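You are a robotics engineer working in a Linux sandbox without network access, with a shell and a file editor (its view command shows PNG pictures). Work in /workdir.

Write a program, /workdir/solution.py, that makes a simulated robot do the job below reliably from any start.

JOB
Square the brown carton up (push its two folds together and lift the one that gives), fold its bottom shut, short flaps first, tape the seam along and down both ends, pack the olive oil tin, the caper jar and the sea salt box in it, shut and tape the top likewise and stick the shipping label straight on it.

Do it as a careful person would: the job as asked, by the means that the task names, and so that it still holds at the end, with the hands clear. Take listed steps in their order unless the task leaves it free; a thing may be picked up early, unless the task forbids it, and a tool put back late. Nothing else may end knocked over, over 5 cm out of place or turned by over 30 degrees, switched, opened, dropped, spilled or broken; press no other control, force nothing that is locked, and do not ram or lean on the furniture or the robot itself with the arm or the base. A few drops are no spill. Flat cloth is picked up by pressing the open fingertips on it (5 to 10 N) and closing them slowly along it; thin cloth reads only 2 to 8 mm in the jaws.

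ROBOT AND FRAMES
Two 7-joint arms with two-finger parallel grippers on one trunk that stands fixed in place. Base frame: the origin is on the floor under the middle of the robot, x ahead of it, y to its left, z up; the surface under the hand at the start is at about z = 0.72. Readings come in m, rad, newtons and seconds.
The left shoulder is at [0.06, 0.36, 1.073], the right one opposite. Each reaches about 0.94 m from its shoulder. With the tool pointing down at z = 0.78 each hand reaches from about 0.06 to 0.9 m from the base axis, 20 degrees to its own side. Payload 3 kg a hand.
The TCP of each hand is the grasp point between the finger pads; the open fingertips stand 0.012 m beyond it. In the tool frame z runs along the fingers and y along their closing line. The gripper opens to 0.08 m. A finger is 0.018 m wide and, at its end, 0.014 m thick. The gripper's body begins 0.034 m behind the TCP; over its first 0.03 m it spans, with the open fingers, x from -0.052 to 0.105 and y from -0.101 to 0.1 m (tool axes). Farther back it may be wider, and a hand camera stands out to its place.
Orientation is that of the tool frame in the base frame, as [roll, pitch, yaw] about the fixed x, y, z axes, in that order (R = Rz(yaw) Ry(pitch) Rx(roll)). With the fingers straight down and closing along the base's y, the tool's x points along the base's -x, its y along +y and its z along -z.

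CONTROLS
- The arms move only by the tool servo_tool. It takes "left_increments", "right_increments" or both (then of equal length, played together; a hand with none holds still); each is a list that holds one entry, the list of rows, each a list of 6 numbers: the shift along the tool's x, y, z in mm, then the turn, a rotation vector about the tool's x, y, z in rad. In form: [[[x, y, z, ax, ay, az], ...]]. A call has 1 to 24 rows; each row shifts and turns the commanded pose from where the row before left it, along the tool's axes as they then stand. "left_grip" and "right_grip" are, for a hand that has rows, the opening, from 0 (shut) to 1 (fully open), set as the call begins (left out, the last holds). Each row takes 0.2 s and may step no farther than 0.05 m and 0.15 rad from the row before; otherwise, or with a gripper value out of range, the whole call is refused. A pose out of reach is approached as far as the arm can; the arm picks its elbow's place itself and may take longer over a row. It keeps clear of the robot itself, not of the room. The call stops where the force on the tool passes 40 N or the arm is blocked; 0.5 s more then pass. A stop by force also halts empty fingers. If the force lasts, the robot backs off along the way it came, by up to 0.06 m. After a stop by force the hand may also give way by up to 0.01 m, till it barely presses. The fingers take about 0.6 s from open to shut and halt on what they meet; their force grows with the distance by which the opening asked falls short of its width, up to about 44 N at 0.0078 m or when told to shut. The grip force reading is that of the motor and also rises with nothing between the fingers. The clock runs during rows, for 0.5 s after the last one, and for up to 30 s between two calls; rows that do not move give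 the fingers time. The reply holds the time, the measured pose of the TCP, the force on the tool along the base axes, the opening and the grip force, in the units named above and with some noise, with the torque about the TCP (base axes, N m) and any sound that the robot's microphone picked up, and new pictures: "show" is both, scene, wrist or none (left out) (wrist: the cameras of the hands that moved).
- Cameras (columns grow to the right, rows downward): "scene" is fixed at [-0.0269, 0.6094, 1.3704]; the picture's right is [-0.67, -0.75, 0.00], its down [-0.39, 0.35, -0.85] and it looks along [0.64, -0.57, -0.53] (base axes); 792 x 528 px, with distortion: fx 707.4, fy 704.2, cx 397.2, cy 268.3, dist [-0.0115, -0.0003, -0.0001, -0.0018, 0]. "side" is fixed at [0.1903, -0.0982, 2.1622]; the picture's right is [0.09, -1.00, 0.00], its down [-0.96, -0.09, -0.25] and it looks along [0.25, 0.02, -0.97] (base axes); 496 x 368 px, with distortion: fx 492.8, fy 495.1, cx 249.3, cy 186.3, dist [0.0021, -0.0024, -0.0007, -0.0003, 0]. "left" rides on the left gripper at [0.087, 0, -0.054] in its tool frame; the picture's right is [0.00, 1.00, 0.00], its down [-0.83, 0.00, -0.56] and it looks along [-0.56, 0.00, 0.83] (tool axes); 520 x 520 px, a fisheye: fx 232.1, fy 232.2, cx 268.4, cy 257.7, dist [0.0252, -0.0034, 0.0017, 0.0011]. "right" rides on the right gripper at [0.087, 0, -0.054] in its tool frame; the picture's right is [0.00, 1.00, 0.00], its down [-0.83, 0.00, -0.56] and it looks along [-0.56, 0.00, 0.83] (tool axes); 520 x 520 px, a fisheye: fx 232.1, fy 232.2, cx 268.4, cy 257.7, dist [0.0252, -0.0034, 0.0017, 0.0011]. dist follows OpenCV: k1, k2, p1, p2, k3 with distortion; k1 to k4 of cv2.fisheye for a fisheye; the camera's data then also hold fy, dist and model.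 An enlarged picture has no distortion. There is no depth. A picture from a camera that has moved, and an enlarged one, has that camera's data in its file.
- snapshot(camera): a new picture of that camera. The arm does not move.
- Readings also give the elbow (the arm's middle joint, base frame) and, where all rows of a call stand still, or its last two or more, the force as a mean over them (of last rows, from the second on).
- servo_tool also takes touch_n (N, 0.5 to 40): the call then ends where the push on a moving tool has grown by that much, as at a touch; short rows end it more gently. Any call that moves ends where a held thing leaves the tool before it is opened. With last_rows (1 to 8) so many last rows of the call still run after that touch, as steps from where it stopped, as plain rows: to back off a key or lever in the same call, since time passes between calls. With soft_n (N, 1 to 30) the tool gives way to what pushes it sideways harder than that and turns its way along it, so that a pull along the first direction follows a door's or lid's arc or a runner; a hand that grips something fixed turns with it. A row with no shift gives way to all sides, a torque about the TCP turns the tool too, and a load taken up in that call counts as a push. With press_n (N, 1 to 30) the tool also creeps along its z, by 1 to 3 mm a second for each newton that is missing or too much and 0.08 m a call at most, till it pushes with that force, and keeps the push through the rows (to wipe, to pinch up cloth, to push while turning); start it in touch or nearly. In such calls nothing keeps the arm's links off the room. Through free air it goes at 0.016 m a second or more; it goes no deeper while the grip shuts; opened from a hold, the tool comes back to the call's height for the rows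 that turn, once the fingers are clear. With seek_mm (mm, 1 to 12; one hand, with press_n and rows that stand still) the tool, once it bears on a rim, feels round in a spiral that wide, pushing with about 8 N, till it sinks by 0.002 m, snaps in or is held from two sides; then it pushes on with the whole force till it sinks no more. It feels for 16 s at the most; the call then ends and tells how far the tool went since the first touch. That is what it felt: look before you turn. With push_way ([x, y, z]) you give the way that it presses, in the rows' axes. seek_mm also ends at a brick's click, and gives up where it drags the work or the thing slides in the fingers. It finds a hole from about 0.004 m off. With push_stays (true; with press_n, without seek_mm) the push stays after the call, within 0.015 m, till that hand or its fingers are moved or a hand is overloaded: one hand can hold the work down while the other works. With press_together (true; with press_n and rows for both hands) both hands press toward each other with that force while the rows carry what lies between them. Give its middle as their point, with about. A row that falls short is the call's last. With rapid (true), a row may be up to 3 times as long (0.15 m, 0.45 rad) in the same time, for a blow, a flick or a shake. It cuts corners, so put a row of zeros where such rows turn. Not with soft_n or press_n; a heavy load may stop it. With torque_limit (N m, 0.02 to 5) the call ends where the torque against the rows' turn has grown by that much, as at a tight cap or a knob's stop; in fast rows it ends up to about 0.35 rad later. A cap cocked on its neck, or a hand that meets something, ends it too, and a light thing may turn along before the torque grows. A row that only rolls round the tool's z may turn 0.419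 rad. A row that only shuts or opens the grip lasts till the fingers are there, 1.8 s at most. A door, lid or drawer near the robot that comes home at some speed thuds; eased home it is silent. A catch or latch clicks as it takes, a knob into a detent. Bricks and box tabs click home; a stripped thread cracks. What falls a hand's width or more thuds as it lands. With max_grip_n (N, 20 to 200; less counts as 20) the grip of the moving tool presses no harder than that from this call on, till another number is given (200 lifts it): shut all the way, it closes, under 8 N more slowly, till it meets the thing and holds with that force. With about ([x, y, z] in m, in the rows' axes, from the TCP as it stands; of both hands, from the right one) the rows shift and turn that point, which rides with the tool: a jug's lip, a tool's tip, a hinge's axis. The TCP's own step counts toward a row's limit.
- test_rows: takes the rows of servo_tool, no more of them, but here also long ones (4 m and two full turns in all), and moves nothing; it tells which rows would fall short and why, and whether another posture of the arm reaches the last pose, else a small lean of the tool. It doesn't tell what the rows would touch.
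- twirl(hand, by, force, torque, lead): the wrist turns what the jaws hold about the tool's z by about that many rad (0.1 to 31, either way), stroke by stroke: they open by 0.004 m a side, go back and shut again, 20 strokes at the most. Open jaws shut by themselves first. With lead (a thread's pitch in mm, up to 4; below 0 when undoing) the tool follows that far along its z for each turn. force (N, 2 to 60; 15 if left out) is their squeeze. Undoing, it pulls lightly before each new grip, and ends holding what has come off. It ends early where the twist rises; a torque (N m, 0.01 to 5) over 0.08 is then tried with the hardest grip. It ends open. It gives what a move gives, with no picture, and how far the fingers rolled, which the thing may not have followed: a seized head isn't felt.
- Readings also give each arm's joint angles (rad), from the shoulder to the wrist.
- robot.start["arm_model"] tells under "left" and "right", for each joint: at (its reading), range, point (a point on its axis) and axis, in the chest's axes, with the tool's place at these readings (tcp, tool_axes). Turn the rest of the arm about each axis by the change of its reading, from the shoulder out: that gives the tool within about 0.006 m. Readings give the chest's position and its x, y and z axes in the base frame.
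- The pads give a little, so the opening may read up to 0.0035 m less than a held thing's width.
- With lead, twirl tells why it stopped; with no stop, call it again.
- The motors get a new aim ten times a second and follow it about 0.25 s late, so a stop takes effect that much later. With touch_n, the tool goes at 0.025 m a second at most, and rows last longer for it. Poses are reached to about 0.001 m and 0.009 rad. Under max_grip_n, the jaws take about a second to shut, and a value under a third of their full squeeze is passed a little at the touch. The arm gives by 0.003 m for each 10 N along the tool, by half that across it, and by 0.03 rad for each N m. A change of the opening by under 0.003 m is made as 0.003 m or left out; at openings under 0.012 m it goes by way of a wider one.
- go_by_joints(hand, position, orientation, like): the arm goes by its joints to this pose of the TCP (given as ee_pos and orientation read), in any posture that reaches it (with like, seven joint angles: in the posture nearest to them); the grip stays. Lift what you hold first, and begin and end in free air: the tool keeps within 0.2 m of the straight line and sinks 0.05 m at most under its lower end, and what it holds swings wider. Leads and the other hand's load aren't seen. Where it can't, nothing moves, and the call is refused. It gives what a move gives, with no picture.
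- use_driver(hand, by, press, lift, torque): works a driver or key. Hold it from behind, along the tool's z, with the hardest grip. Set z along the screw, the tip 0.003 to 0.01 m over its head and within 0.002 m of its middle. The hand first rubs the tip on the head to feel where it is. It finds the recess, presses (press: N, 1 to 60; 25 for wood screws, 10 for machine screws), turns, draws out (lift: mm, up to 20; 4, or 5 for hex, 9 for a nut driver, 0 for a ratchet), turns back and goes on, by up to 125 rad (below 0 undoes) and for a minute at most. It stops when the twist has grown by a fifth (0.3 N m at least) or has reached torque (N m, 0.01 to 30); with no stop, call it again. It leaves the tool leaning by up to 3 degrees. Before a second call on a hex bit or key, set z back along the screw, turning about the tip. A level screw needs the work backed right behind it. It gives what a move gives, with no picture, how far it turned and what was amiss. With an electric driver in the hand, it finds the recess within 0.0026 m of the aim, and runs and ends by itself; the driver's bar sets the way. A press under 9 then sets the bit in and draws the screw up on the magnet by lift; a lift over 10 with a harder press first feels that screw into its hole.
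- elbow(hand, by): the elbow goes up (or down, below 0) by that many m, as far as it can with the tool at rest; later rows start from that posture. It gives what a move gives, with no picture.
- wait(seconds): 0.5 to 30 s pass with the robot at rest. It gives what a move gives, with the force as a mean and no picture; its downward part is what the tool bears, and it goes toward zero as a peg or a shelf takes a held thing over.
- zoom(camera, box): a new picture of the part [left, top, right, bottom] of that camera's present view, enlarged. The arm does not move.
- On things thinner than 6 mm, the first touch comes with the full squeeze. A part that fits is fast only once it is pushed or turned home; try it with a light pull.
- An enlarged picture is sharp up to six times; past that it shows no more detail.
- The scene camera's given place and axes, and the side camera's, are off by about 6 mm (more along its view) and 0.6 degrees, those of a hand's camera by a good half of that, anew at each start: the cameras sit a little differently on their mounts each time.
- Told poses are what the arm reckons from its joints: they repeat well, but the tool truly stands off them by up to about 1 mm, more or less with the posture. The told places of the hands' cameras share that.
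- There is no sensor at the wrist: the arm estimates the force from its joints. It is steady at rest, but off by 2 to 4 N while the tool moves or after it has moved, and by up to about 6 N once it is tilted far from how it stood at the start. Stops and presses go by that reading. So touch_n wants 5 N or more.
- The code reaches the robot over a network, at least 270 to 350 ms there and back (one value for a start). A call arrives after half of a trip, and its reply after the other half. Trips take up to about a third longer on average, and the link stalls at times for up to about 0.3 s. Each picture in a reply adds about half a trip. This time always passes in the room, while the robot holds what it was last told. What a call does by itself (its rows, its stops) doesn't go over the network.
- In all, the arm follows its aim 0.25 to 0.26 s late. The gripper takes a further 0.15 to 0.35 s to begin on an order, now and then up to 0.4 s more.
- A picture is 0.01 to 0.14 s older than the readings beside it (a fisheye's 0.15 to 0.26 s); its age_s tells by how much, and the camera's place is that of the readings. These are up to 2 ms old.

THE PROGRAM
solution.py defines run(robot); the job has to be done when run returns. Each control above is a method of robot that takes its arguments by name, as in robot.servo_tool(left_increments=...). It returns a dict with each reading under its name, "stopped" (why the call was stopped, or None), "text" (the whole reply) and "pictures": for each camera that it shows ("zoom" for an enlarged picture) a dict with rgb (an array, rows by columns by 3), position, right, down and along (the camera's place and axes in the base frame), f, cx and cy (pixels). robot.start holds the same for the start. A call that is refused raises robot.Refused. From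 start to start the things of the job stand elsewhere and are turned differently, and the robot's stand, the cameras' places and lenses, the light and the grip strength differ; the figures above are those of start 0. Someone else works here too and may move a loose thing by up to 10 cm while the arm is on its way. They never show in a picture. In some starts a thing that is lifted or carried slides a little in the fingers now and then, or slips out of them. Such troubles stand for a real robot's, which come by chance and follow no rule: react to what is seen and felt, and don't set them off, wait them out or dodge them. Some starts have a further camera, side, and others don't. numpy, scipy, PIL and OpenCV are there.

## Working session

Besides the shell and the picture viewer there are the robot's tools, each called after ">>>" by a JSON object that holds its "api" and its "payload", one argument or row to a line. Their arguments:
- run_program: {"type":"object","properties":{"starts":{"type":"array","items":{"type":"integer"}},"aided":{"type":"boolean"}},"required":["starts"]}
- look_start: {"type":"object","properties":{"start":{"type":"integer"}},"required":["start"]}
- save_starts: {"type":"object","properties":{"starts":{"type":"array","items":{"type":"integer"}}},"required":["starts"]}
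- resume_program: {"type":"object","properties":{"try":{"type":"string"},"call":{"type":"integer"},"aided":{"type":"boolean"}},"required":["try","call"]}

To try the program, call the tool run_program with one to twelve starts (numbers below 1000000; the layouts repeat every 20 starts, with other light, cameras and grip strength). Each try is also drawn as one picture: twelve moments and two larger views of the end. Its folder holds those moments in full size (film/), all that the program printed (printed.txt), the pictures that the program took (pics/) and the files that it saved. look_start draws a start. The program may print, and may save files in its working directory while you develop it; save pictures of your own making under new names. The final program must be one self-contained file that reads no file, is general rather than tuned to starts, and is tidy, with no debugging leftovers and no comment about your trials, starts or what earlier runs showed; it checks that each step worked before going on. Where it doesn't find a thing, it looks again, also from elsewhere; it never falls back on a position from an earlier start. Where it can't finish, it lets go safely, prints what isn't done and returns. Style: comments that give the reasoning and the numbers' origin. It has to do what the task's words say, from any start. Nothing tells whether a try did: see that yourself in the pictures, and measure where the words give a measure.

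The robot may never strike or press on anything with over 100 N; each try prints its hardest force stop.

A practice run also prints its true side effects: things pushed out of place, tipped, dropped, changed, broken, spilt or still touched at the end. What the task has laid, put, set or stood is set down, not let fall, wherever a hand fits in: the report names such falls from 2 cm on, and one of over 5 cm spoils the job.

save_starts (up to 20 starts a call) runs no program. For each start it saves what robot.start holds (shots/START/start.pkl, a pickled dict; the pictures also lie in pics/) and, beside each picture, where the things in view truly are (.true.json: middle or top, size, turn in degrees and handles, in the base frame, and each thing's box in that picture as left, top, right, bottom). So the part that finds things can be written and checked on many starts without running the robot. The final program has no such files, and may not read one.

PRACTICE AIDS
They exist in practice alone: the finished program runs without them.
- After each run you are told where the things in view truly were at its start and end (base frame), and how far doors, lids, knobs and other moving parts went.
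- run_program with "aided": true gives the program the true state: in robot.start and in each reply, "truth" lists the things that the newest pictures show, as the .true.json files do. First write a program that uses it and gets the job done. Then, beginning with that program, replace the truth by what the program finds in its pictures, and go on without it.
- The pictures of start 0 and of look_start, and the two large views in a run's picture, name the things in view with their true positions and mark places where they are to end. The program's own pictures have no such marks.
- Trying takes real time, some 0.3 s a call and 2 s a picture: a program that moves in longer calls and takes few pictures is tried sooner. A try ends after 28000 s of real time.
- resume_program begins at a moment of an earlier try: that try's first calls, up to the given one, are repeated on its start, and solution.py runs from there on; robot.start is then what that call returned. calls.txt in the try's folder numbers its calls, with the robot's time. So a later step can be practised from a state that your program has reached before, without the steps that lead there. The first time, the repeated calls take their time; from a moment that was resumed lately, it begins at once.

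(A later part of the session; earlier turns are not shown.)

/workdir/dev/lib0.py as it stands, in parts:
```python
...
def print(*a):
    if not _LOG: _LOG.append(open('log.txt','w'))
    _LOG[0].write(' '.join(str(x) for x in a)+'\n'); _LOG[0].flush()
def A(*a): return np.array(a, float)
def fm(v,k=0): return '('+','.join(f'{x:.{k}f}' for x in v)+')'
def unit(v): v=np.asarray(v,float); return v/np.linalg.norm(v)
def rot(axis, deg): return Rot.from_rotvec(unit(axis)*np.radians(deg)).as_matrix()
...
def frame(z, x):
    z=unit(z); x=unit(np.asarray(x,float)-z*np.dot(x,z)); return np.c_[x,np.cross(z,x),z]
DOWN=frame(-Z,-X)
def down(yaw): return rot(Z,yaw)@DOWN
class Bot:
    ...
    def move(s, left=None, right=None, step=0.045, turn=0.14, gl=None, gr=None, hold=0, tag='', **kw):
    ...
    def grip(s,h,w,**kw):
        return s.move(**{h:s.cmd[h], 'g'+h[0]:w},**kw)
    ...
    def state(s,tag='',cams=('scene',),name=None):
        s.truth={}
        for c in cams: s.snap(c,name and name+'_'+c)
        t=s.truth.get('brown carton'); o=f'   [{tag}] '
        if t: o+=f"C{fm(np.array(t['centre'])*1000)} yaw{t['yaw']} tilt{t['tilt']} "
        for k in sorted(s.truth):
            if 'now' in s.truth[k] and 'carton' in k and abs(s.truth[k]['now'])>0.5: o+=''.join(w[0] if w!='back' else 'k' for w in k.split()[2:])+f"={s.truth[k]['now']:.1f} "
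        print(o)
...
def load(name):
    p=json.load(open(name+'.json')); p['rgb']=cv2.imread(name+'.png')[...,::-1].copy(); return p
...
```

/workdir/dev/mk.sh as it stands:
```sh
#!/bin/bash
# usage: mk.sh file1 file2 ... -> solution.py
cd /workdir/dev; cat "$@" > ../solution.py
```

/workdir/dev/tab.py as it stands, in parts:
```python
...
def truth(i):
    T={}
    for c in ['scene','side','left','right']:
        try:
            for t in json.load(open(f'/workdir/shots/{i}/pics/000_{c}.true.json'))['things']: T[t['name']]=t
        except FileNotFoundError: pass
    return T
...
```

>>> {"api": "resume_program", "payload": {
  "try": "010_start6",
  "call": 14,
  "aided": true
}}

```text
start 6: the program ran to its end; ended at 115 s after 14 calls; force stops 0; side effects: order left is still touched; order oil is still touched; picture: runs/011_start6/film.png
truly, at the start (base frame, m): brown carton middle [0.476, -0.036, 0.722], turned -91.0 degrees; olive oil tin middle [0.474, 0.214, 0.74], turned -140.0 degrees; brown carton inside top [0.431, -0.035, 0.793], turned -91.0 degrees; caper jar middle [0.593, 0.118, 0.753], turned 103.0 degrees; sea salt box middle [0.72, 0.187, 0.74], turned 168.0 degrees; shipping label middle [0.716, -0.039, 0.795], turned -111.0 degrees; brown carton back top flap middle [0.561, -0.177, 0.731], turned to 0.0 degrees (shut 90.0, open 0.0); brown carton right top flap middle [0.556, -0.212, 0.724], turned to -0.0 degrees (shut 90.0, open 0.0); red tape gun middle [0.54, -0.366, 0.749], turned 9.0 degrees; green lid middle [0.513, 0.365, 0.732], turned -90.0 degrees; brown carton back wall middle [0.474, -0.176, 0.731], turned to 178.0 degrees (shut 90.0, open 0.0); blue lid middle [0.598, 0.365, 0.732], turned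 -90.0 degrees; label feeder middle [0.74, -0.048, 0.757], turned -111.0 degrees; black lid middle [0.428, 0.365, 0.732], turned -90.0 degrees; oregano pot middle [0.513, 0.44, 0.743], turned -90.0 degrees; brown carton right wall middle [0.474, -0.211, 0.724], turned to 2.0 degrees (shut 90.0, open 0.0)
truly, at the end (base frame, m): brown carton middle [0.477, -0.034, 0.725], turned -91.0 degrees; olive oil tin middle [0.475, 0.215, 0.74], turned -139.0 degrees; brown carton inside top [0.432, -0.035, 0.797], turned -91.0 degrees; caper jar middle [0.593, 0.118, 0.753], turned 103.0 degrees; sea salt box middle [0.72, 0.187, 0.74], turned 168.0 degrees; shipping label middle [0.716, -0.039, 0.795], turned -111.0 degrees; brown carton left wall middle [0.479, 0.042, 0.795], turned to 66.0 degrees (shut 90.0, open 0.0); brown carton left bottom flap middle [0.396, 0.044, 0.795], turned to 0.0 degrees (shut 90.0, open 0.0); brown carton right wall middle [0.474, -0.171, 0.786], turned to 66.0 degrees (shut 90.0, open 0.0); brown carton left top flap middle [0.561, 0.04, 0.795], turned to 0.0 degrees (shut 90.0, open 0.0); brown carton right bottom flap middle [0.392, -0.169, 0.786], turned to -0.0 degrees (shut 90.0, open 0.0); brown carton front bottom flap middle [0.391, -0.032, 0.725], turned to 0.1 degrees (shut 90.0, open 0.0); brown carton right top flap middle [0.556, -0.173, 0.786], turned to -0.0 degrees (shut 90.0, open 0.0); brown carton front top flap middle [0.563, -0.036, 0.725], turned to 0.2 degrees (shut 90.0, open 0.0); brown carton back wall middle [0.476, -0.095, 0.855], turned to 114.0 degrees (shut 90.0, open 0.0); red tape gun middle [0.542, -0.367, 0.749], turned 9.0 degrees
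truly, parts that move: brown carton back top flap turns from 90 (shut) to 0 (open) degrees: 0 at the start, 0 to 0 on the way, 0 at the end; brown carton right top flap turns from 90 (shut) to 0 (open) degrees: -0 at the start, -0 to -0 on the way, -0 at the end; brown carton back wall turns from 90 (shut) to 0 (open) degrees: 178 at the start, 59 to 178 on the way, 114 at the end; brown carton right wall turns from 90 (shut) to 0 (open) degrees: 2 at the start, 2 to 121 on the way, 66 at the end; brown carton left wall turns from 90 (shut) to 0 (open) degrees: 2 at the start, 2 to 121 on the way, 66 at the end; brown carton left bottom flap turns from 90 (shut) to 0 (open) degrees: 0 at the start, 0 to 0 on the way, 0 at the end; brown carton right bottom flap turns from 90 (shut) to 0 (open) degrees: -0 at the start, -0 to -0 on the way, -0 at the end; brown carton left top flap turns from 90 (shut) to 0 (open) degrees: 0 at the start, 0 to 0 on the way, 0 at the end
```

```bash
cd /workdir; dev/L
```

```text
/workdir/runs/011_start6
#1 w l p(465,-3,898) e(0,-0,-0) a0.1 F(0.9,3.8,-1.6) o40.0
#1 w r p(462,-208,864) e(0,0,0) a0.2 F(-1.3,-3.6,1.7) o40.0
#2 w l p(465,-3,898) e(0,-0,-0) a0.1 F(1.1,3.5,-1.7) o40.0
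#2 w r p(462,-208,864) e(0,0,0) a0.1 F(-1.0,-3.5,1.6) o40.0
#3 w l p(465,-3,898) e(0,-0,-0) a0.1 F(1.0,3.5,-1.9) o40.0
#3 w r p(462,-208,864) e(0,0,0) a0.1 F(-0.8,-3.5,1.6) o40.0
#4 w l p(465,-2,898) e(-0,0,-1) a0.1 F(0.8,2.7,-2.7) o40.0
#4 w r p(461,-207,864) e(-0,0,0) a0.2 F(-0.2,-3.3,1.9) o40.0
#5 w l p(465,-2,898) e(-0,0,-1) a0.1 F(0.8,2.9,-2.6) o40.0
#5 w r p(461,-207,863) e(-0,0,-0) a0.2 F(-0.3,-3.3,1.9) o40.0
#6 w l p(465,-2,898) e(-0,0,-1) a0.1 F(0.8,2.9,-2.4) o40.0
#6 w r p(461,-207,863) e(-0,0,-0) a0.2 F(-0.3,-3.4,1.8) o40.0
#7 b104 l p(465,44,854) e(-0,0,0) a0.3 F(-0.9,1.5,-0.3) o40.0
#7 b104 r p(461,-206,862) e(-0,-0,1) a0.6 F(0.0,-5.5,5.8) o39.9
   [b104] C(476,-53,783) yaw-91.0 tilt36 kw=77.2 lw=102.8 rw=102.8 
#9 b090 l p(466,69,809) e(-0,1,0) a0.3 F(1.7,3.8,-1.4) o40.0
#9 b090 r p(461,-205,863) e(-0,0,2) a0.6 F(-0.8,-6.0,7.9) o39.9
   [b090] C(476,-41,762) yaw-91.0 tilt22 kw=90.9 lw=89.1 rw=89.1 
#11 b068 l p(467,85,738) e(1,3,6) a2.5 F(-2.9,7.9,16.7) o40.0
#11 b068 r p(461,-205,863) e(-0,-1,1) a0.7 F(-0.1,-8.2,7.5) o39.9
   [b068] C(477,-33,726) yaw-91.0 tilt2 kw=111.4 lw=68.6 rw=68.6 
#13 away r p(460,-262,851) e(-1,2,-0) a0.6 F(1.5,0.6,0.6) o40.0
   [away] C(477,-34,725) yaw-91.0 tilt2 kw=114.0 lw=66.0 rw=66.0 
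```

```bash
cd /workdir
cat > dev/e8.py <<'EOF'
T=0.72
def run(robot):
    b=Bot(robot)
    t=b.truth['brown carton']; c=np.array(t['centre']); c[2]=T
    C=rot(Z,t['yaw']+90)
    def tip(side,lean,y,z,dx=0):
        R=C@rot(X,-side*lean)@frame(-Z,side*Y)
        return c+C@A(dx,y,z)-R@A(-0.009,0,0.012),R
    L=lambda d,z=0: tip(1,8,0.105-d,0.003+z); R=lambda d,z=0: tip(-1,8,-0.245+d,0.009+z)
    b.move(left=L(-0.01,0.1),right=R(-0.006,0.1),gl=0.05,gr=0.05)
    b.move(left=L(-0.01),right=R(-0.006),step=0.01,tag='down')
    b.move(left=L(0.011),right=R(0.011),step=0.002,hold=2)
    b.move(left=L(0.011),right=R(0.011,0.015),step=0.002,hold=2)
    def pre(a): return np.interp(a,[8,14,25,60,90,125],[0.011,0.006,0.003,0.002,0.001,0.0])
    def both(th,sh):
        phi=max(0,th-62); lam=np.interp(th,[30,62],[8,14])
        a=np.radians(th-phi); f=np.radians(phi); p=pre(th)
        yl=-0.105+0.21*np.cos(f)+sh; zl=0.21*np.sin(f)
        yr=-0.105-0.14*np.cos(a)+sh; zr=0.14*np.sin(a)
        return tip(1,lam,yl+0.003*np.sin(np.radians(th))-p,zl+0.003-0.003*np.sin(f)), tip(-1,np.interp(th,[20,60],[8,0]),yr+p-0.004*np.sin(np.radians(min(th,90))),zr+0.004-0.005*np.sin(a))
    def go(ths,tag,sh):
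        w=[both(x,s) for x,s in zip(ths,np.interp(ths,[10,60],[0,sh]))]
        b.move(left=[x[0] for x in w],right=[x[1] for x in w],hold=2,tag=tag); b.state(tag,name=tag)
    go(np.arange(10,63,2),'a062',-0.07)
    go(np.arange(64,123,3),'a122',-0.07); go(np.arange(119,61,-3),'b062',-0.07)
    l,r=b.cmd['left'],b.cmd['right']
    b.move(left=(l[0]+A(0,0.02,0.01),l[1]),right=(r[0]+A(0,-0.03,-0.005),r[1]),step=0.004,tag='rel')
    b.move(left=(l[0]+A(0,0.2,0.25),l[1]),right=(r[0]+A(0,-0.03,0.08),r[1]),tag='away'); b.state('away',('scene','right'),name='c')
    def drag(th1,over,tag):
        t=b.truth['brown carton']; c=np.array(t['centre']); c[2]=T; C=rot(Z,t['yaw']+90)
        th0=[b.truth[k]['now'] for k in ('brown carton left wall','brown carton right wall') if k in b.truth][0]
        Rr=C@frame(-Z,-Y)
        def P(th,d): return c+C@A(0,-0.105+0.02-0.14*np.cos(np.radians(th)),0.0074+0.14*np.sin(np.radians(th))+0.012-d),Rr
        b.move(right=P(th0,-0.02)); b.move(right=P(th0,0),step=0.004)
        ths=np.r_[np.arange(th0+2,th1,3),th1]
        b.move(right=[P(x,over) for x in ths],hold=2,tag=tag); b.state(tag,('scene','right'),name=tag)
        b.move(right=[P(x,np.interp(x,[90,120],[-0.002,0])) for x in np.arange(th1,84,-3)]+[P(84,-0.05)]); b.state(tag+'r',('scene','right'))
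    drag(121,0.002,'d121'); drag(121,0.002,'e121'); drag(150,0.002,'f150'); drag(172,0.002,'g172')
EOF
dev/mk.sh lib0.py e8.py
```

```text
(no output)
```

>>> {"api": "run_program", "payload": {
  "starts": [5],
  "aided": true
}}

```text
start 5: the program ran to its end; ended at 110 s after 50 calls; force stops 0; side effects: none; picture: runs/012_start5/film.png
truly, at the start (base frame, m): brown carton middle [0.518, -0.125, 0.722], turned -90.0 degrees; olive oil tin middle [0.422, 0.16, 0.74], turned -38.0 degrees; brown carton inside top [0.473, -0.125, 0.793], turned -90.0 degrees; caper jar middle [0.596, 0.136, 0.753], turned -19.0 degrees; sea salt box middle [0.755, 0.088, 0.74], turned -99.0 degrees; shipping label middle [0.743, -0.045, 0.795], turned -90.0 degrees; brown carton back top flap middle [0.604, -0.265, 0.731], turned to 0.0 degrees (shut 90.0, open 0.0); brown carton back wall middle [0.518, -0.265, 0.731], turned to 178.0 degrees (shut 90.0, open 0.0); brown carton front top flap middle [0.604, -0.125, 0.722], turned to 0.0 degrees (shut 90.0, open 0.0); green lid middle [0.513, 0.265, 0.732], turned -90.0 degrees; brown carton right top flap middle [0.6, -0.3, 0.724], turned to -0.0 degrees (shut 90.0, open 0.0); brown carton left top flap middle [0.6, -0.09, 0.728], turned to 0.0 degrees (shut 90.0, open 0.0); blue lid middle [0.598, 0.265, 0.732], turned -90.0 degrees; brown carton right wall middle [0.518, -0.3, 0.724], turned to 2.0 degrees (shut 90.0, open 0.0); brown carton left wall middle [0.518, -0.09, 0.728], turned to 2.0 degrees (shut 90.0, open 0.0); black lid middle [0.428, 0.265, 0.732], turned -90.0 degrees
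truly, at the end (base frame, m): brown carton middle [0.516, -0.09, 0.722], turned -88.0 degrees; olive oil tin middle [0.422, 0.16, 0.74], turned -38.0 degrees; brown carton inside top [0.471, -0.091, 0.793], turned -88.0 degrees; caper jar middle [0.596, 0.136, 0.753], turned -19.0 degrees; sea salt box middle [0.755, 0.088, 0.74], turned -99.0 degrees; shipping label middle [0.743, -0.045, 0.795], turned -90.0 degrees; brown carton back wall middle [0.52, -0.21, 0.797], turned to 149.3 degrees (shut 90.0, open 0.0); brown carton back bottom flap middle [0.434, -0.213, 0.797], turned to 0.0 degrees (shut 90.0, open 0.0); brown carton back top flap middle [0.607, -0.207, 0.797], turned to 0.0 degrees (shut 90.0, open 0.0); brown carton right wall middle [0.522, -0.256, 0.758], turned to 30.7 degrees (shut 90.0, open 0.0); brown carton right bottom flap middle [0.44, -0.259, 0.758], turned to -0.0 degrees (shut 90.0, open 0.0); brown carton right top flap middle [0.604, -0.253, 0.758], turned to -0.0 degrees (shut 90.0, open 0.0); brown carton left wall middle [0.514, -0.044, 0.761], turned to 30.7 degrees (shut 90.0, open 0.0); brown carton left bottom flap middle [0.432, -0.047, 0.761], turned to 0.0 degrees (shut 90.0, open 0.0); brown carton left top flap middle [0.597, -0.041, 0.761], turned to 0.0 degrees (shut 90.0, open 0.0); brown carton front bottom flap middle [0.43, -0.093, 0.722], turned to 0.1 degrees (shut 90.0, open 0.0)
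truly, parts that move: brown carton back top flap turns from 90 (shut) to 0 (open) degrees: 0 at the start, 0 to 0 on the way, 0 at the end; brown carton back wall turns from 90 (shut) to 0 (open) degrees: 178 at the start, 59.2 to 178 on the way, 149.3 at the end; brown carton front top flap turns from 90 (shut) to 0 (open) degrees: 0 at the start, 0 to 0.2 on the way, 0.2 at the end; brown carton right top flap turns from 90 (shut) to 0 (open) degrees: -0 at the start, -0 to -0 on the way, -0 at the end; brown carton left top flap turns from 90 (shut) to 0 (open) degrees: 0 at the start, 0 to 0 on the way, 0 at the end; brown carton right wall turns from 90 (shut) to 0 (open) degrees: 2 at the start, 2 to 120.8 on the way, 30.7 at the end; brown carton left wall turns from 90 (shut) to 0 (open) degrees: 2 at the start, 2 to 120.8 on the way, 30.7 at the end; brown carton left bottom flap turns from 90 (shut) to 0 (open) degrees: 0 at the start, 0 to 0 on the way, 0 at the end
```

```bash
cd /workdir; dev/L
```

```text
/workdir/runs/012_start5
#2 down l p(518,1,734) e(0,0,1) a0.2 F(1.0,-1.5,0.4) o49.9
#2 down r p(518,-386,741) e(0,0,1) a0.2 F(-1.5,-0.5,3.5) o49.9
#6 a062 l p(519,-75,733) e(1,3,1) a0.4 F(-1.0,6.6,5.0) o49.9
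#6 a062 r p(518,-377,857) e(0,-1,2) a0.4 F(-1.2,-4.6,2.1) o50.2
   [a062] C(518,-193,723) yaw-90.0 tilt1 kw=119.6 lw=60.4 rw=60.4 
#8 a122 l p(519,-175,909) e(1,2,-1) a0.4 F(2.5,5.3,-0.1) o49.9
#8 a122 r p(519,-381,860) e(1,-2,4) a1.2 F(-3.6,-7.7,10.4) o49.9
   [a122] C(518,-242,811) yaw-90.0 tilt59 kw=59.2 lw=120.8 rw=120.8 
#10 b062 l p(518,-75,734) e(-0,2,1) a0.3 F(0.9,5.0,4.7) o49.9
#10 b062 r p(518,-376,858) e(0,-0,2) a0.1 F(0.2,-3.0,3.6) o49.9
   [b062] C(518,-193,723) yaw-90.0 tilt1 kw=117.8 lw=62.2 rw=62.2 
#12 rel l p(519,-58,742) e(1,0,-0) a0.2 F(0.4,-2.4,-0.7) o49.9
#12 rel r p(518,-406,850) e(0,1,0) a0.2 F(0.7,0.0,2.0) o49.9
#13 away l p(518,124,982) e(-0,1,-1) a0.2 F(1.5,-0.1,0.6) o49.9
#13 away r p(518,-406,935) e(0,0,0) a0.2 F(-0.7,-1.1,0.4) o49.9
   [away] C(518,-193,722) yaw-90.0 tilt0 kw=121.2 rw=58.8 
#18 d121 r p(518,-206,859) e(0,0,1) a0.1 F(1.4,-4.1,3.0) o49.9
   [d121] C(518,-189,722) yaw-90.0 tilt0 kw=121.8 lw=58.2 rw=58.2 
   [d121r] C(518,-189,722) yaw-90.0 tilt0 kw=121.8 lw=58.2 rw=58.2 
#26 e121 r p(518,-202,858) e(0,0,1) a0.2 F(-3.6,-1.6,1.7) o49.9
   [e121] C(519,-188,722) yaw-90.0 tilt0 kw=122.5 lw=57.5 rw=57.5 
   [e121r] C(519,-188,722) yaw-90.0 tilt0 kw=122.5 lw=57.5 rw=57.5 
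#35 f150 r p(519,-151,808) e(0,0,1) a0.1 F(0.8,-1.8,1.5) o50.2
   [f150] C(516,-94,722) yaw-88.0 tilt0 kw=150.7 lw=29.3 rw=29.3 
   [f150r] C(516,-94,722) yaw-88.0 tilt0 kw=139.2 lw=40.8 rw=40.8 
#44 g172 r p(514,-40,758) e(0,1,2) a0.2 F(-0.2,-1.9,1.2) o50.2
   [g172] C(516,-88,722) yaw-88.0 tilt0 kw=164.3 lw=15.7 rw=15.7 
   [g172r] C(516,-90,722) yaw-88.0 tilt0 kw=149.3 lw=30.7 rw=30.7 
```

```bash
cd /workdir; cat > dev/e9.py <<'EOF'
T=0.72
def run(robot):
    b=Bot(robot)
    c=A(0.518,-0.125,T); C=np.eye(3)
    def tip(side,lean,y,z,dx=0):
        R=C@rot(X,-side*lean)@frame(-Z,side*Y)
        return c+C@A(dx,y,z)-R@A(-0.009,0,0.012),R
    def pre(a): return np.interp(a,[8,14,25,60,90,125],[0.011,0.006,0.003,0.002,0.001,0.0])
    def both(th,sh=-0.07):
        phi=max(0,th-62); lam=np.interp(th,[30,62,100,140],[8,14,14,20])
        a=np.radians(th-phi); f=np.radians(phi); p=pre(th)
        yl=-0.105+0.21*np.cos(f)+sh; zl=0.21*np.sin(f)
        yr=-0.105-0.14*np.cos(a)+sh; zr=0.14*np.sin(a)
        return tip(1,lam,yl+0.003*np.sin(np.radians(th))-p,zl+0.003-0.003*np.sin(f)), tip(-1,np.interp(th,[20,60,100,140],[8,0,0,30]),yr+p-0.004*np.sin(np.radians(min(th,90))),zr+0.004-0.005*np.sin(a))
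    def go(ths,tag):
        w=[both(x) for x in ths]
        b.move(left=[x[0] for x in w],right=[x[1] for x in w],hold=2,tag=tag); b.state(tag,name=tag)
    for k,top in enumerate([122,122,140]):
        l,r=both(62)
        b.move(left=l,right=r,step=0.004)
        go(np.arange(65,top+1,3),f'a{k}'); go(np.arange(top-3,61,-3),f'b{k}')
        b.move(left=(l[0]+A(0,0.02,0.01),l[1]),right=(r[0]+A(0,-0.03,-0.005),r[1]),step=0.004,tag='rel'); b.state('rel',name=f'c{k}')
EOF
dev/mk.sh lib0.py e9.py
```

```text
(no output)
```

>>> {"api": "resume_program", "payload": {
  "try": "012_start5",
  "call": 12,
  "aided": true
}}

```text
start 5: the program ran to its end; ended at 89 s after 23 calls; force stops 0; side effects: none; picture: runs/013_start5/film.png
truly, at the start (base frame, m): brown carton middle [0.518, -0.125, 0.722], turned -90.0 degrees; olive oil tin middle [0.422, 0.16, 0.74], turned -38.0 degrees; brown carton inside top [0.473, -0.125, 0.793], turned -90.0 degrees; caper jar middle [0.596, 0.136, 0.753], turned -19.0 degrees; sea salt box middle [0.755, 0.088, 0.74], turned -99.0 degrees; shipping label middle [0.743, -0.045, 0.795], turned -90.0 degrees; brown carton back top flap middle [0.604, -0.265, 0.731], turned to 0.0 degrees (shut 90.0, open 0.0); brown carton back wall middle [0.518, -0.265, 0.731], turned to 178.0 degrees (shut 90.0, open 0.0); brown carton front top flap middle [0.604, -0.125, 0.722], turned to 0.0 degrees (shut 90.0, open 0.0); green lid middle [0.513, 0.265, 0.732], turned -90.0 degrees; brown carton right top flap middle [0.6, -0.3, 0.724], turned to -0.0 degrees (shut 90.0, open 0.0); brown carton left top flap middle [0.6, -0.09, 0.728], turned to 0.0 degrees (shut 90.0, open 0.0); blue lid middle [0.598,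 0.265, 0.732], turned -90.0 degrees; brown carton right wall middle [0.518, -0.3, 0.724], turned to 2.0 degrees (shut 90.0, open 0.0); brown carton left wall middle [0.518, -0.09, 0.728], turned to 2.0 degrees (shut 90.0, open 0.0); black lid middle [0.428, 0.265, 0.732], turned -90.0 degrees
truly, at the end (base frame, m): brown carton middle [0.517, -0.192, 0.722], turned -90.0 degrees; olive oil tin middle [0.422, 0.16, 0.74], turned -38.0 degrees; brown carton inside top [0.473, -0.192, 0.793], turned -90.0 degrees; caper jar middle [0.596, 0.136, 0.753], turned -19.0 degrees; sea salt box middle [0.755, 0.088, 0.74], turned -99.0 degrees; shipping label middle [0.743, -0.045, 0.795], turned -90.0 degrees; brown carton left wall middle [0.517, -0.122, 0.785], turned to 59.2 degrees (shut 90.0, open 0.0); brown carton right wall middle [0.517, -0.335, 0.783], turned to 59.2 degrees (shut 90.0, open 0.0); brown carton left top flap middle [0.6, -0.122, 0.785], turned to 0.0 degrees (shut 90.0, open 0.0); brown carton left bottom flap middle [0.435, -0.121, 0.785], turned to 0.0 degrees (shut 90.0, open 0.0); brown carton right top flap middle [0.6, -0.335, 0.783], turned to -0.0 degrees (shut 90.0, open 0.0); brown carton right bottom flap middle [0.435, -0.335, 0.783], turned to -0.0 degrees (shut 90.0, open 0.0); red tape gun middle [0.552, -0.477, 0.749], turned 10.0 degrees; brown carton back wall middle [0.517, -0.264, 0.846], turned to 120.8 degrees (shut 90.0, open 0.0); brown carton front top flap middle [0.604, -0.192, 0.722], turned to 0.2 degrees (shut 90.0, open 0.0); brown carton front bottom flap middle [0.431, -0.192, 0.722], turned to 0.1 degrees (shut 90.0, open 0.0)
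truly, parts that move: brown carton back top flap turns from 90 (shut) to 0 (open) degrees: 0 at the start, 0 to 0 on the way, 0 at the end; brown carton back wall turns from 90 (shut) to 0 (open) degrees: 178 at the start, 45 to 178 on the way, 120.8 at the end; brown carton front top flap turns from 90 (shut) to 0 (open) degrees: 0 at the start, 0 to 0.2 on the way, 0.2 at the end; brown carton right top flap turns from 90 (shut) to 0 (open) degrees: -0 at the start, -0 to -0 on the way, -0 at the end; brown carton left top flap turns from 90 (shut) to 0 (open) degrees: 0 at the start, 0 to 0 on the way, 0 at the end; brown carton right wall turns from 90 (shut) to 0 (open) degrees: 2 at the start, 2 to 120.8 on the way, 59.2 at the end; brown carton left wall turns from 90 (shut) to 0 (open) degrees: 2 at the start, 2 to 135 on the way, 59.2 at the end; brown carton left bottom flap turns from 90 (shut) to 0 (open) degrees: 0 at the start, 0 to 0 on the way, 0 at the end
```

```bash
cd /workdir; dev/L
```

```text
/workdir/runs/013_start5
#2 a0 l p(517,-179,912) e(-1,1,1) a0.4 F(1.6,0.0,-1.2) o49.9
#2 a0 r p(519,-382,852) e(1,0,0) a0.4 F(1.0,-0.4,1.9) o49.9
   [a0] C(518,-244,812) yaw-89.0 tilt60 kw=59.7 lw=120.3 rw=120.3 
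#4 b0 l p(518,-75,733) e(-0,2,1) a0.2 F(1.9,2.9,3.6) o50.2
#4 b0 r p(519,-377,858) e(1,-0,2) a0.2 F(0.0,-3.0,7.2) o49.9
   [b0] C(518,-194,723) yaw-90.0 tilt1 kw=118.0 lw=62.0 rw=62.0 
#6 rel l p(518,-58,743) e(-0,0,0) a0.3 F(2.1,0.1,-0.2) o49.9
#6 rel r p(518,-406,851) e(0,1,1) a0.2 F(-0.2,-0.3,2.6) o49.9
   [rel] C(518,-193,722) yaw-90.0 tilt0 kw=121.3 lw=58.7 
#9 a1 l p(517,-179,911) e(-1,1,0) a0.2 F(1.2,-0.1,0.7) o49.9
#9 a1 r p(518,-381,852) e(0,1,0) a0.2 F(-0.2,-1.5,0.9) o49.9
   [a1] C(517,-244,812) yaw-90.0 tilt60 kw=59.3 lw=120.7 rw=120.7 
#11 b1 l p(518,-75,734) e(-0,3,1) a0.2 F(-1.5,4.0,5.3) o50.2
#11 b1 r p(519,-376,857) e(1,1,2) a0.1 F(0.1,-5.6,5.6) o49.9
   [b1] C(518,-193,723) yaw-90.0 tilt1 kw=117.8 lw=62.2 rw=62.2 
#13 rel l p(518,-57,743) e(-0,0,0) a0.1 F(2.6,-1.6,0.8) o49.9
#13 rel r p(518,-405,850) e(0,1,-0) a0.2 F(0.4,-1.1,-0.2) o49.9
   [rel] C(517,-193,722) yaw-90.0 tilt0 kw=121.1 lw=58.9 
#17 a2 l p(519,-238,939) e(1,4,5) a0.2 F(0.9,9.8,9.8) o50.2
#17 a2 r p(519,-386,847) e(1,-3,-2) a0.5 F(1.3,-10.9,-7.7) o49.9
   [a2] C(519,-270,828) yaw-90.0 tilt79 kw=45.0 lw=135.0 
#20 b2 l p(518,-74,734) e(-0,3,1) a0.3 F(0.1,5.8,4.6) o50.2
#20 b2 r p(519,-375,858) e(1,1,3) a0.2 F(-2.1,-6.1,7.2) o49.9
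   [b2] C(518,-192,724) yaw-90.0 tilt1 kw=117.3 lw=62.7 rw=62.7 
#22 rel l p(518,-57,742) e(0,1,0) a0.3 F(1.6,-1.6,0.2) o49.9
#22 rel r p(518,-404,850) e(0,2,-0) a0.3 F(-0.5,-1.3,0.5) o49.9
   [rel] C(517,-192,722) yaw-90.0 tilt0 kw=120.8 lw=59.2 
```

```bash
cd /workdir
cat > dev/kin.py <<'EOF'
import numpy as np, pickle, sys
from scipy.spatial.transform import Rotation as Rot
sys.path.insert(0,'/workdir/dev')
import builtins
from lib0 import A,unit,rot,frame,X,Y,Z,DOWN,down,fm
S=pickle.load(open('/workdir/shots/6/start.pkl','rb'))
CH=np.array([0,0,1.073])
def rodr(a,t):
    K=np.array([[0,-a[2],a[1]],[a[2],0,-a[0]],[-a[1],a[0],0]]); return np.eye(3)+np.sin(t)*K+(1-np.cos(t))*K@K
class Arm:
    def __init__(s,h):
        m=S['arm_model'][h]; s.h=h; s.at=np.array(m['at']); s.lim=np.array(m['range']); s.pt=np.array(m['point'])+CH
        s.ax=np.array([unit(a) for a in m['axis']]); s.tcp=np.array(m['tcp'])+CH; s.R=Rot.from_matrix(np.array(m['tool_axes']).T).as_matrix()
    def fk(s,q):
        R=np.eye(3); t=np.zeros(3); P=[];W=[]
        for i in range(7):
            P.append(R@s.pt[i]+t); W.append(R@s.ax[i])
            Ri=rodr(s.ax[i],q[i]-s.at[i]); t=t+R@(s.pt[i]-Ri@s.pt[i]); R=R@Ri
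        return R@s.tcp+t,R@s.R,np.array(P),np.array(W)
    def ik(s,p,R,q,it=60,null=0.05):
        q=q.copy(); mid=s.lim.mean(1); half=(s.lim[:,1]-s.lim[:,0])/2
        for k in range(it):
            p0,R0,P,W=s.fk(q); e=np.r_[p-p0,0.3*Rot.from_matrix(R@R0.T).as_rotvec()]
            J=np.r_[np.cross(W,p0-P).T,0.3*W.T]
            Ji=J.T@np.linalg.inv(J@J.T+1e-4*np.eye(6))
            g=-null*((q-mid)/half)**5*8 if k<it-8 else np.zeros(7)
            d=Ji@e+(np.eye(7)-Ji@J)@g
            d*=min(1,0.3/ (np.abs(d).max()+1e-9)); q=np.clip(q+d,s.lim[:,0],s.lim[:,1])
            if np.abs(d).max()<1e-4: break
        p0,R0,P,W=s.fk(q)
        return q,np.linalg.norm(p-p0)+0.3*np.linalg.norm(Rot.from_matrix(R@R0.T).as_rotvec())
    def margin(s,q): return np.minimum(q-s.lim[:,0],s.lim[:,1]-q)
    def follow(s,poses,q=None,step=0.04,turn=0.15,it=12):
        """track straight segments, as servo rows do; returns [(q,err,minmargin)] at each pose"""
        q=s.at.copy() if q is None else q; out=[]
        p0,R0=s.fk(q)[:2]
        for p,R in poses:
            rv=Rot.from_matrix(R0.T@R).as_rotvec(); n=int(max(np.linalg.norm(p-p0)/step,np.linalg.norm(rv)/turn))+1; worst=0; mm=9
            for j in range(1,n+1):
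                q,e=s.ik(p0+(p-p0)*j/n,R0@Rot.from_rotvec(rv*j/n).as_matrix(),q,it); worst=max(worst,e); mm=min(mm,s.margin(q).min())
            out.append((q,worst,mm)); p0,R0=p,R
        return out
ARM={h:Arm(h) for h in ('left','right')}
def show(h,poses,q=None,names=None):
    a=ARM[h]
    for i,(q,e,m) in enumerate(a.follow(poses,q)):
        P=a.fk(q)[2]
        builtins.print(names[i] if names else i,h[0],'err%.3f'%e,'mm%.2f'%m,'j%d'%(a.margin(q).argmin()+1),fm(q,2),'elb',fm(P[3],2),'wr',fm(P[4],2))
    return q
EOF
cat > /tmp/t1.py <<'EOF'
import sys; sys.path.insert(0,'/workdir/dev')
from kin import *
for h in ('left','right'):
  for P in (A(0.42,-0.26,0.846),A(0.33,-0.1,0.846)):
    for psi in ((0,-30) if h=='left' else (0,30)):
      for cam in (1,-1):
        R=rot(Z,psi)@frame(X,cam*Y)
        R0=rot(Y,90)@R
        print(h,P,psi,'cam',cam)
        show(h,[(P+A(0,0,0.2),R0),(P-A(0.05,0,0),R),(P+A(0.1,0,0.1),R0)])
EOF
python3 /tmp/t1.py
```

```text
left [ 0.42  -0.26   0.846] 0 cam 1
0 l err0.000 mm0.65 j2 (0.67,0.62,0.52,1.32,-0.31,1.28,-0.37) elb (0.22,0.18,1.29) wr (0.39,-0.18,1.25)
1 l err0.000 mm0.80 j2 (1.44,0.93,-0.06,1.63,-1.68,1.44,1.00) elb (0.10,0.06,1.20) wr (0.16,-0.21,0.92)
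2 l err0.000 mm0.80 j2 (0.68,0.93,0.45,1.05,-0.37,1.24,-0.49) elb (0.27,0.15,1.20) wr (0.48,-0.18,1.15)
left [ 0.42  -0.26   0.846] 0 cam -1
0 l err0.047 mm0.00 j7 (1.80,1.00,-1.31,1.27,0.95,1.52,2.08) elb (0.07,0.07,1.22) wr (0.35,-0.21,1.25)
1 l err0.320 mm0.00 j2 (2.49,1.73,-1.49,1.87,0.95,0.49,2.08) elb (-0.14,0.11,1.02) wr (0.13,-0.18,0.99)
2 l err0.274 mm0.00 j7 (1.50,1.29,-1.33,0.99,1.20,1.53,2.08) elb (0.16,0.06,1.14) wr (0.45,-0.21,1.15)
left [ 0.42  -0.26   0.846] -30 cam 1
0 l err0.000 mm0.60 j6 (0.59,0.39,0.46,1.82,0.21,0.54,-0.74) elb (0.19,0.22,1.34) wr (0.36,-0.10,1.19)
1 l err0.194 mm0.00 j2 (2.44,1.73,-1.33,2.03,0.40,-0.17,0.16) elb (-0.12,0.10,1.00) wr (0.20,-0.11,0.93)
2 l err0.077 mm0.00 j2 (0.44,0.74,0.56,1.59,-0.03,0.50,-0.76) elb (0.28,0.21,1.26) wr (0.46,-0.10,1.09)
left [ 0.42  -0.26   0.846] -30 cam -1
0 l err0.019 mm0.00 j7 (1.28,0.37,-0.29,1.79,0.65,0.63,2.08) elb (0.14,0.19,1.34) wr (0.35,-0.12,1.20)
1 l err0.096 mm0.00 j2 (2.21,1.73,-1.08,1.56,1.84,-0.47,1.58) elb (-0.06,0.07,0.99) wr (0.17,-0.18,0.79)
2 l err0.124 mm0.00 j7 (1.50,0.86,-0.82,1.50,1.26,0.89,1.77) elb (0.14,0.09,1.24) wr (0.43,-0.14,1.12)
left [ 0.33  -0.1    0.846] 0 cam 1
0 l err0.000 mm0.58 j4 (0.56,-0.02,0.48,2.16,0.01,1.00,-0.54) elb (0.10,0.29,1.39) wr (0.28,-0.02,1.25)
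1 l err0.000 mm0.65 j4 (1.09,0.70,0.45,2.24,-1.77,1.81,1.28) elb (0.15,0.11,1.27) wr (0.07,-0.07,0.93)
2 l err0.000 mm0.71 j4 (0.23,0.35,0.69,2.04,-0.30,0.85,-0.48) elb (0.21,0.27,1.35) wr (0.39,-0.02,1.15)
left [ 0.33  -0.1    0.846] 0 cam -1
0 l err0.000 mm0.16 j7 (-0.70,-1.04,1.37,2.07,1.02,1.48,1.92) elb (-0.09,0.13,1.25) wr (0.25,-0.07,1.25)
1 l err0.472 mm0.00 j2 (0.22,-1.73,2.17,2.44,1.07,0.61,2.08) elb (-0.25,0.36,0.98) wr (-0.05,0.05,0.84)
2 l err0.349 mm0.00 j7 (-1.04,-1.14,1.63,1.95,1.18,1.36,1.77) elb (-0.02,0.07,1.20) wr (0.34,-0.08,1.15)
left [ 0.33  -0.1    0.846] -30 cam 1
0 l err0.000 mm0.43 j4 (0.77,-0.16,0.25,2.45,0.69,0.48,-1.10) elb (0.07,0.33,1.40) wr (0.25,0.04,1.21)
1 l err0.127 mm0.00 j2 (-0.14,-1.73,2.24,2.53,0.88,-0.20,-0.13) elb (-0.23,0.25,0.97) wr (0.09,0.07,0.84)
2 l err0.117 mm0.00 j6 (-2.12,-0.56,2.69,1.73,-2.16,-0.58,1.56) elb (0.21,0.18,1.30) wr (0.52,0.01,1.13)
left [ 0.33  -0.1    0.846] -30 cam -1
0 l err0.000 mm0.27 j7 (-0.16,-0.37,1.13,2.41,1.06,0.69,1.81) elb (-0.01,0.27,1.38) wr (0.24,0.02,1.21)
1 l err0.149 mm0.00 j2 (-0.21,-1.73,2.19,2.17,2.39,-0.20,1.47) elb (-0.22,0.23,0.98) wr (0.01,-0.02,0.79)
2 l err0.118 mm0.00 j7 (-1.05,-0.67,1.81,2.20,1.48,0.92,1.43) elb (0.02,0.14,1.31) wr (0.34,-0.01,1.13)
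right [ 0.42  -0.26   0.846] 0 cam 1
0 r err0.000 mm0.40 j4 (-0.28,-0.59,0.53,2.64,0.33,1.05,1.57) elb (-0.04,-0.29,1.38) wr (0.33,-0.26,1.25)
1 r err0.106 mm0.00 j2 (-0.17,-1.73,2.81,2.64,2.75,-0.16,1.65) elb (-0.23,-0.28,0.95) wr (0.11,-0.26,0.75)
2 r err0.089 mm0.00 j4 (-1.34,-0.78,1.51,2.40,0.94,1.05,1.13) elb (0.09,-0.13,1.30) wr (0.44,-0.22,1.15)
right [ 0.42  -0.26   0.846] 0 cam -1
0 r err0.000 mm0.39 j4 (0.28,-0.51,-0.01,2.65,-0.01,1.01,-1.30) elb (-0.02,-0.38,1.39) wr (0.34,-0.28,1.25)
1 r err0.156 mm0.00 j2 (-0.21,-1.73,2.86,3.04,0.86,-0.21,0.50) elb (-0.23,-0.28,0.95) wr (0.16,-0.32,0.89)
2 r err0.206 mm0.00 j4 (0.13,-0.04,0.09,2.47,0.00,0.71,-1.36) elb (0.13,-0.34,1.39) wr (0.43,-0.28,1.15)
right [ 0.42  -0.26   0.846] 30 cam 1
0 r err0.000 mm0.35 j4 (-0.09,-0.53,0.14,2.69,0.69,1.07,1.23) elb (-0.03,-0.34,1.39) wr (0.34,-0.34,1.24)
1 r err0.121 mm0.00 j4 (-0.28,0.48,0.08,3.04,2.37,1.84,-1.87) elb (0.27,-0.41,1.32) wr (0.21,-0.39,0.93)
2 r err0.046 mm0.00 j4 (-0.32,-0.02,0.41,2.47,0.78,0.81,1.07) elb (0.14,-0.35,1.39) wr (0.44,-0.33,1.15)
right [ 0.42  -0.26   0.846] 30 cam -1
0 r err0.000 mm0.33 j4 (0.28,-0.54,-0.21,2.71,0.51,0.97,-1.77) elb (-0.02,-0.40,1.39) wr (0.33,-0.35,1.23)
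1 r err0.432 mm0.00 j4 (-1.30,-0.58,2.16,3.04,2.86,1.68,-3.65) elb (0.07,-0.14,1.31) wr (0.21,-0.25,0.96)
2 r err0.309 mm0.00 j4 (-1.52,-0.64,1.51,2.41,1.27,1.29,-2.35) elb (0.13,-0.17,1.33) wr (0.46,-0.31,1.16)
right [ 0.33  -0.1    0.846] 0 cam 1
0 r err0.000 mm0.34 j7 (-0.30,-0.90,0.96,2.59,0.73,1.27,1.73) elb (-0.13,-0.23,1.31) wr (0.24,-0.11,1.25)
1 r err0.433 mm0.00 j2 (0.86,-1.73,2.81,2.83,1.34,0.87,2.08) elb (-0.16,-0.57,0.95) wr (0.03,-0.25,0.82)
2 r err0.343 mm0.00 j4 (-0.89,-0.92,1.46,2.44,1.05,1.15,1.45) elb (-0.03,-0.12,1.27) wr (0.34,-0.09,1.15)
right [ 0.33  -0.1    0.846] 0 cam -1
0 r err0.000 mm0.39 j4 (0.53,-0.52,0.22,2.64,0.13,1.01,-0.91) elb (-0.02,-0.39,1.39) wr (0.26,-0.15,1.25)
1 r err0.046 mm0.00 j4 (-0.12,-1.27,2.12,2.85,-0.77,0.46,1.25) elb (-0.24,-0.25,1.13) wr (0.07,-0.13,0.93)
2 r err0.000 mm0.11 j4 (0.37,-0.09,0.25,2.53,0.03,0.70,-0.98) elb (0.10,-0.32,1.39) wr (0.36,-0.15,1.15)
right [ 0.33  -0.1    0.846] 30 cam 1
0 r err0.000 mm0.23 j4 (0.07,-0.75,0.54,2.80,1.03,1.00,1.51) elb (-0.11,-0.33,1.35) wr (0.24,-0.20,1.23)
1 r err0.124 mm0.00 j2 (0.32,-1.73,2.76,2.62,2.71,-0.14,1.63) elb (-0.23,-0.43,0.95) wr (0.04,-0.23,0.75)
2 r err0.110 mm0.00 j4 (-0.75,-0.41,1.26,2.59,1.29,0.88,1.13) elb (0.04,-0.23,1.37) wr (0.35,-0.17,1.14)
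right [ 0.33  -0.1    0.846] 30 cam -1
0 r err0.000 mm0.19 j4 (0.60,-0.66,0.06,2.85,0.69,0.74,-1.40) elb (-0.05,-0.43,1.37) wr (0.24,-0.22,1.22)
1 r err0.119 mm0.00 j2 (0.33,-1.73,2.83,2.66,2.46,-0.14,-1.19) elb (-0.23,-0.43,0.95) wr (0.06,-0.25,0.76)
2 r err0.126 mm0.00 j4 (-0.82,-0.53,1.32,2.59,1.36,0.98,-2.04) elb (0.02,-0.20,1.36) wr (0.35,-0.17,1.15)
```

```bash
cd /workdir; cat > /tmp/t1.py <<'EOF'
import sys; sys.path.insert(0,'/workdir/dev')
from kin import *
P=A(0.418,-0.25,0.846)
R=rot(Z,-20)@frame(X,Y)
Q=A(0.50,-0.13,0.94); R2=rot(Z,90)@rot(Y,90)@R
show('left',[(A(0.35,-0.1,1.05),rot(Y,50)@R),(P-A(0.06,0,-0.05),R),(P,R),(P+A(0,0.02,0.08),R),(A(0.5,-0.2,1.0),rot(Y,90)@R),(Q,R2)])
EOF
python3 /tmp/t1.py
cat > dev/e10.py <<'EOF'
T=0.72
def run(robot):
    b=Bot(robot)
    l,r=b.cmd['left'],b.cmd['right']
    b.move(left=(l[0]+A(0,0.05,0.25),l[1]),right=(r[0]+A(0,-0.03,0.15),r[1]))
    b.move(right=(A(0.55,-0.55,1.1),down(0)))
    P=A(0.418,-0.25,0.846)
    R=rot(Z,-20)@frame(X,Y)
    b.move(left=[(A(0.35,-0.1,1.05),rot(Y,50)@R),(P-A(0.06,0,-0.05),R),(P-A(0.05,0,0),R)],gl=0.04,tag='pre'); b.state('pre',('scene','left'),name='a')
    b.move(left=(P,R),step=0.02,tag='at')
    b.grip('left',0,hold=3,tag='grip'); b.state('grip',name='b')
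    b.move(left=(P+A(0,0.02,0.08),R),step=0.02,hold=3,tag='lift'); b.state('lift',name='c')
    b.move(left=(A(0.55,-0.2,1.0),rot(Y,90)@R),step=0.02,turn=0.1,hold=3,tag='tip'); b.state('tip',name='d')
    R2=rot(Z,90)@rot(Y,90)@R
    b.move(left=(A(0.50,-0.13,0.97),R2),step=0.02,turn=0.1,hold=3,tag='yaw'); b.state('yaw',name='e')
    b.move(left=(A(0.50,-0.13,T+0.241-0.022+0.001),R2),step=0.004,hold=3,tag='set'); b.state('set',name='f')
    b.grip('left',0.03,hold=3,tag='open'); b.state('open',name='g')
    print(b.truth)
EOF
dev/mk.sh lib0.py e10.py
```

```text
0 l err0.000 mm0.36 j4 (0.05,-0.25,0.90,2.50,-0.93,0.18,0.19) elb (0.03,0.30,1.39) wr (0.26,0.05,1.19)
1 l err0.000 mm0.56 j2 (-0.86,-1.16,2.04,1.93,-1.52,0.58,1.30) elb (-0.08,0.08,1.16) wr (0.17,-0.16,0.98)
2 l err0.000 mm0.42 j2 (-1.03,-1.31,2.07,1.79,-1.56,0.54,1.41) elb (-0.04,0.05,1.12) wr (0.23,-0.17,0.93)
3 l err0.000 mm0.47 j2 (-0.94,-1.15,1.97,1.93,-1.70,0.50,1.42) elb (-0.06,0.07,1.17) wr (0.23,-0.15,1.01)
4 l err0.000 mm0.24 j3 (-1.46,-0.72,2.11,1.66,1.03,1.02,-1.27) elb (0.10,0.11,1.28) wr (0.42,-0.10,1.19)
5 l err0.000 mm0.62 j2 (-1.12,-1.11,1.78,1.88,1.07,0.91,0.30) elb (0.01,0.06,1.20) wr (0.35,-0.10,1.11)
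```

>>> {"api": "resume_program", "payload": {
  "try": "012_start5",
  "call": 12,
  "aided": true
}}

```text
start 5: the program ran to its end; ended at 69 s after 18 calls; force stops 0; side effects: none; picture: runs/014_start5/film.png
truly, at the start (base frame, m): brown carton middle [0.518, -0.125, 0.722], turned -90.0 degrees; olive oil tin middle [0.422, 0.16, 0.74], turned -38.0 degrees; brown carton inside top [0.473, -0.125, 0.793], turned -90.0 degrees; caper jar middle [0.596, 0.136, 0.753], turned -19.0 degrees; sea salt box middle [0.755, 0.088, 0.74], turned -99.0 degrees; shipping label middle [0.743, -0.045, 0.795], turned -90.0 degrees; brown carton back top flap middle [0.604, -0.265, 0.731], turned to 0.0 degrees (shut 90.0, open 0.0); brown carton back wall middle [0.518, -0.265, 0.731], turned to 178.0 degrees (shut 90.0, open 0.0); brown carton front top flap middle [0.604, -0.125, 0.722], turned to 0.0 degrees (shut 90.0, open 0.0); green lid middle [0.513, 0.265, 0.732], turned -90.0 degrees; brown carton right top flap middle [0.6, -0.3, 0.724], turned to -0.0 degrees (shut 90.0, open 0.0); brown carton left top flap middle [0.6, -0.09, 0.728], turned to 0.0 degrees (shut 90.0, open 0.0); blue lid middle [0.598, 0.265, 0.732], turned -90.0 degrees; brown carton right wall middle [0.518, -0.3, 0.724], turned to 2.0 degrees (shut 90.0, open 0.0); brown carton left wall middle [0.518, -0.09, 0.728], turned to 2.0 degrees (shut 90.0, open 0.0); black lid middle [0.428, 0.265, 0.732], turned -90.0 degrees
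truly, at the end (base frame, m): brown carton middle [0.452, -0.257, 0.841], turned 0.0 degrees; olive oil tin middle [0.422, 0.16, 0.74], turned -38.0 degrees; brown carton inside top [0.452, -0.186, 0.886], turned 0.0 degrees; caper jar middle [0.596, 0.136, 0.753], turned -19.0 degrees; sea salt box middle [0.755, 0.088, 0.74], turned -99.0 degrees; shipping label middle [0.743, -0.045, 0.795], turned -90.0 degrees; brown carton back bottom flap middle [0.516, -0.129, 0.928], turned to -0.0 degrees (shut 90.0, open 0.0); brown carton back wall middle [0.516, -0.129, 0.841], turned to 117.1 degrees (shut 90.0, open 0.0); brown carton right bottom flap middle [0.591, -0.194, 0.924], turned to -0.0 degrees (shut 90.0, open 0.0); brown carton front bottom flap middle [0.452, -0.257, 0.928], turned to 0.1 degrees (shut 90.0, open 0.0); brown carton left bottom flap middle [0.378, -0.192, 0.924], turned to 0.0 degrees (shut 90.0, open 0.0); brown carton right wall middle [0.591, -0.194, 0.841], turned to 62.9 degrees (shut 90.0, open 0.0); brown carton left wall middle [0.378, -0.192, 0.841], turned to 62.9 degrees (shut 90.0, open 0.0); brown carton back top flap middle [0.516, -0.129, 0.755], turned to -0.1 degrees (shut 90.0, open 0.0); brown carton right top flap middle [0.591, -0.194, 0.759], turned to -0.0 degrees (shut 90.0, open 0.0); brown carton left top flap middle [0.378, -0.192, 0.759], turned to 0.0 degrees (shut 90.0, open 0.0)
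truly, parts that move: brown carton back top flap turns from 90 (shut) to 0 (open) degrees: 0 at the start, -0.1 to 0 on the way, -0.1 at the end; brown carton back wall turns from 90 (shut) to 0 (open) degrees: 178 at the start, 113.7 to 178 on the way, 117.1 at the end; brown carton front top flap turns from 90 (shut) to 0 (open) degrees: 0 at the start, 0 to 0.2 on the way, 0.2 at the end; brown carton right top flap turns from 90 (shut) to 0 (open) degrees: -0 at the start, -0 to -0 on the way, -0 at the end; brown carton left top flap turns from 90 (shut) to 0 (open) degrees: 0 at the start, 0 to 0 on the way, 0 at the end; brown carton right wall turns from 90 (shut) to 0 (open) degrees: 2 at the start, 2 to 66.3 on the way, 62.9 at the end; brown carton left wall turns from 90 (shut) to 0 (open) degrees: 2 at the start, 2 to 66.3 on the way, 62.9 at the end; brown carton left bottom flap turns from 90 (shut) to 0 (open) degrees: 0 at the start, 0 to 0 on the way, 0 at the end
```

```bash
cd /workdir; dev/L; dev/M 4 480 '[a-g]_*'
```

```text
/workdir/runs/014_start5
#3 pre l p(368,-250,846) e(-0,0,-0) a0.4 F(1.9,-4.0,0.4) o40.0
   [pre] C(518,-193,722) yaw-90.0 tilt0 kw=121.2 lw=58.8 rw=58.8 
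#6 at l p(419,-248,846) e(1,2,0) a0.3 F(1.2,-3.6,0.3) o40.0
#7 grip l p(418,-249,846) e(0,1,-0) a0.2 F(1.5,-3.4,0.1) o3.2
   [grip] C(517,-195,722) yaw-90.0 tilt0 kw=120.3 lw=59.7 rw=59.7 
#9 lift l p(418,-229,926) e(0,1,0) a0.1 F(2.6,-1.8,0.1) o3.2
   [lift] C(515,-190,794) yaw-90.0 tilt1 kbf=0.9 kw=113.7 lw=66.3 rw=66.3 
#11 tip l p(550,-199,1000) e(-0,1,-0) a0.4 F(1.4,0.0,0.1) o3.2
   [tip] C(423,-152,895) yaw-90.0 tilt88 kbf=-2.1 kw=117.0 lw=63.0 rw=63.0 
#13 yaw l p(500,-129,970) e(-0,1,0) a0.4 F(2.4,-2.6,0.5) o3.2
   [yaw] C(452,-255,866) yaw0.0 tilt88 kbf=-2.1 kw=116.9 lw=63.1 rw=63.1 
#15 set l p(500,-129,941) e(0,1,1) a0.3 F(1.2,-3.1,3.1) o3.2
   [set] C(452,-257,841) yaw0.0 tilt90 kw=117.0 lw=63.0 rw=63.0 
#17 open l p(500,-129,940) e(0,1,-0) a0.2 F(0.1,-3.6,1.0) o30.4
   [open] C(452,-257,841) yaw0.0 tilt90 kw=117.1 lw=62.9 rw=62.9 
{'brown carton': {'name': 'brown carton', 'centre': [0.452, -0.257, 0.841], 'size': [0.21, 0.101, 0.004], 'yaw': 0.0, 'tilt': 90, 'foot_top_z': [0.791, 0.892]}, 'olive oil tin': {'name': 'olive oil ti
```

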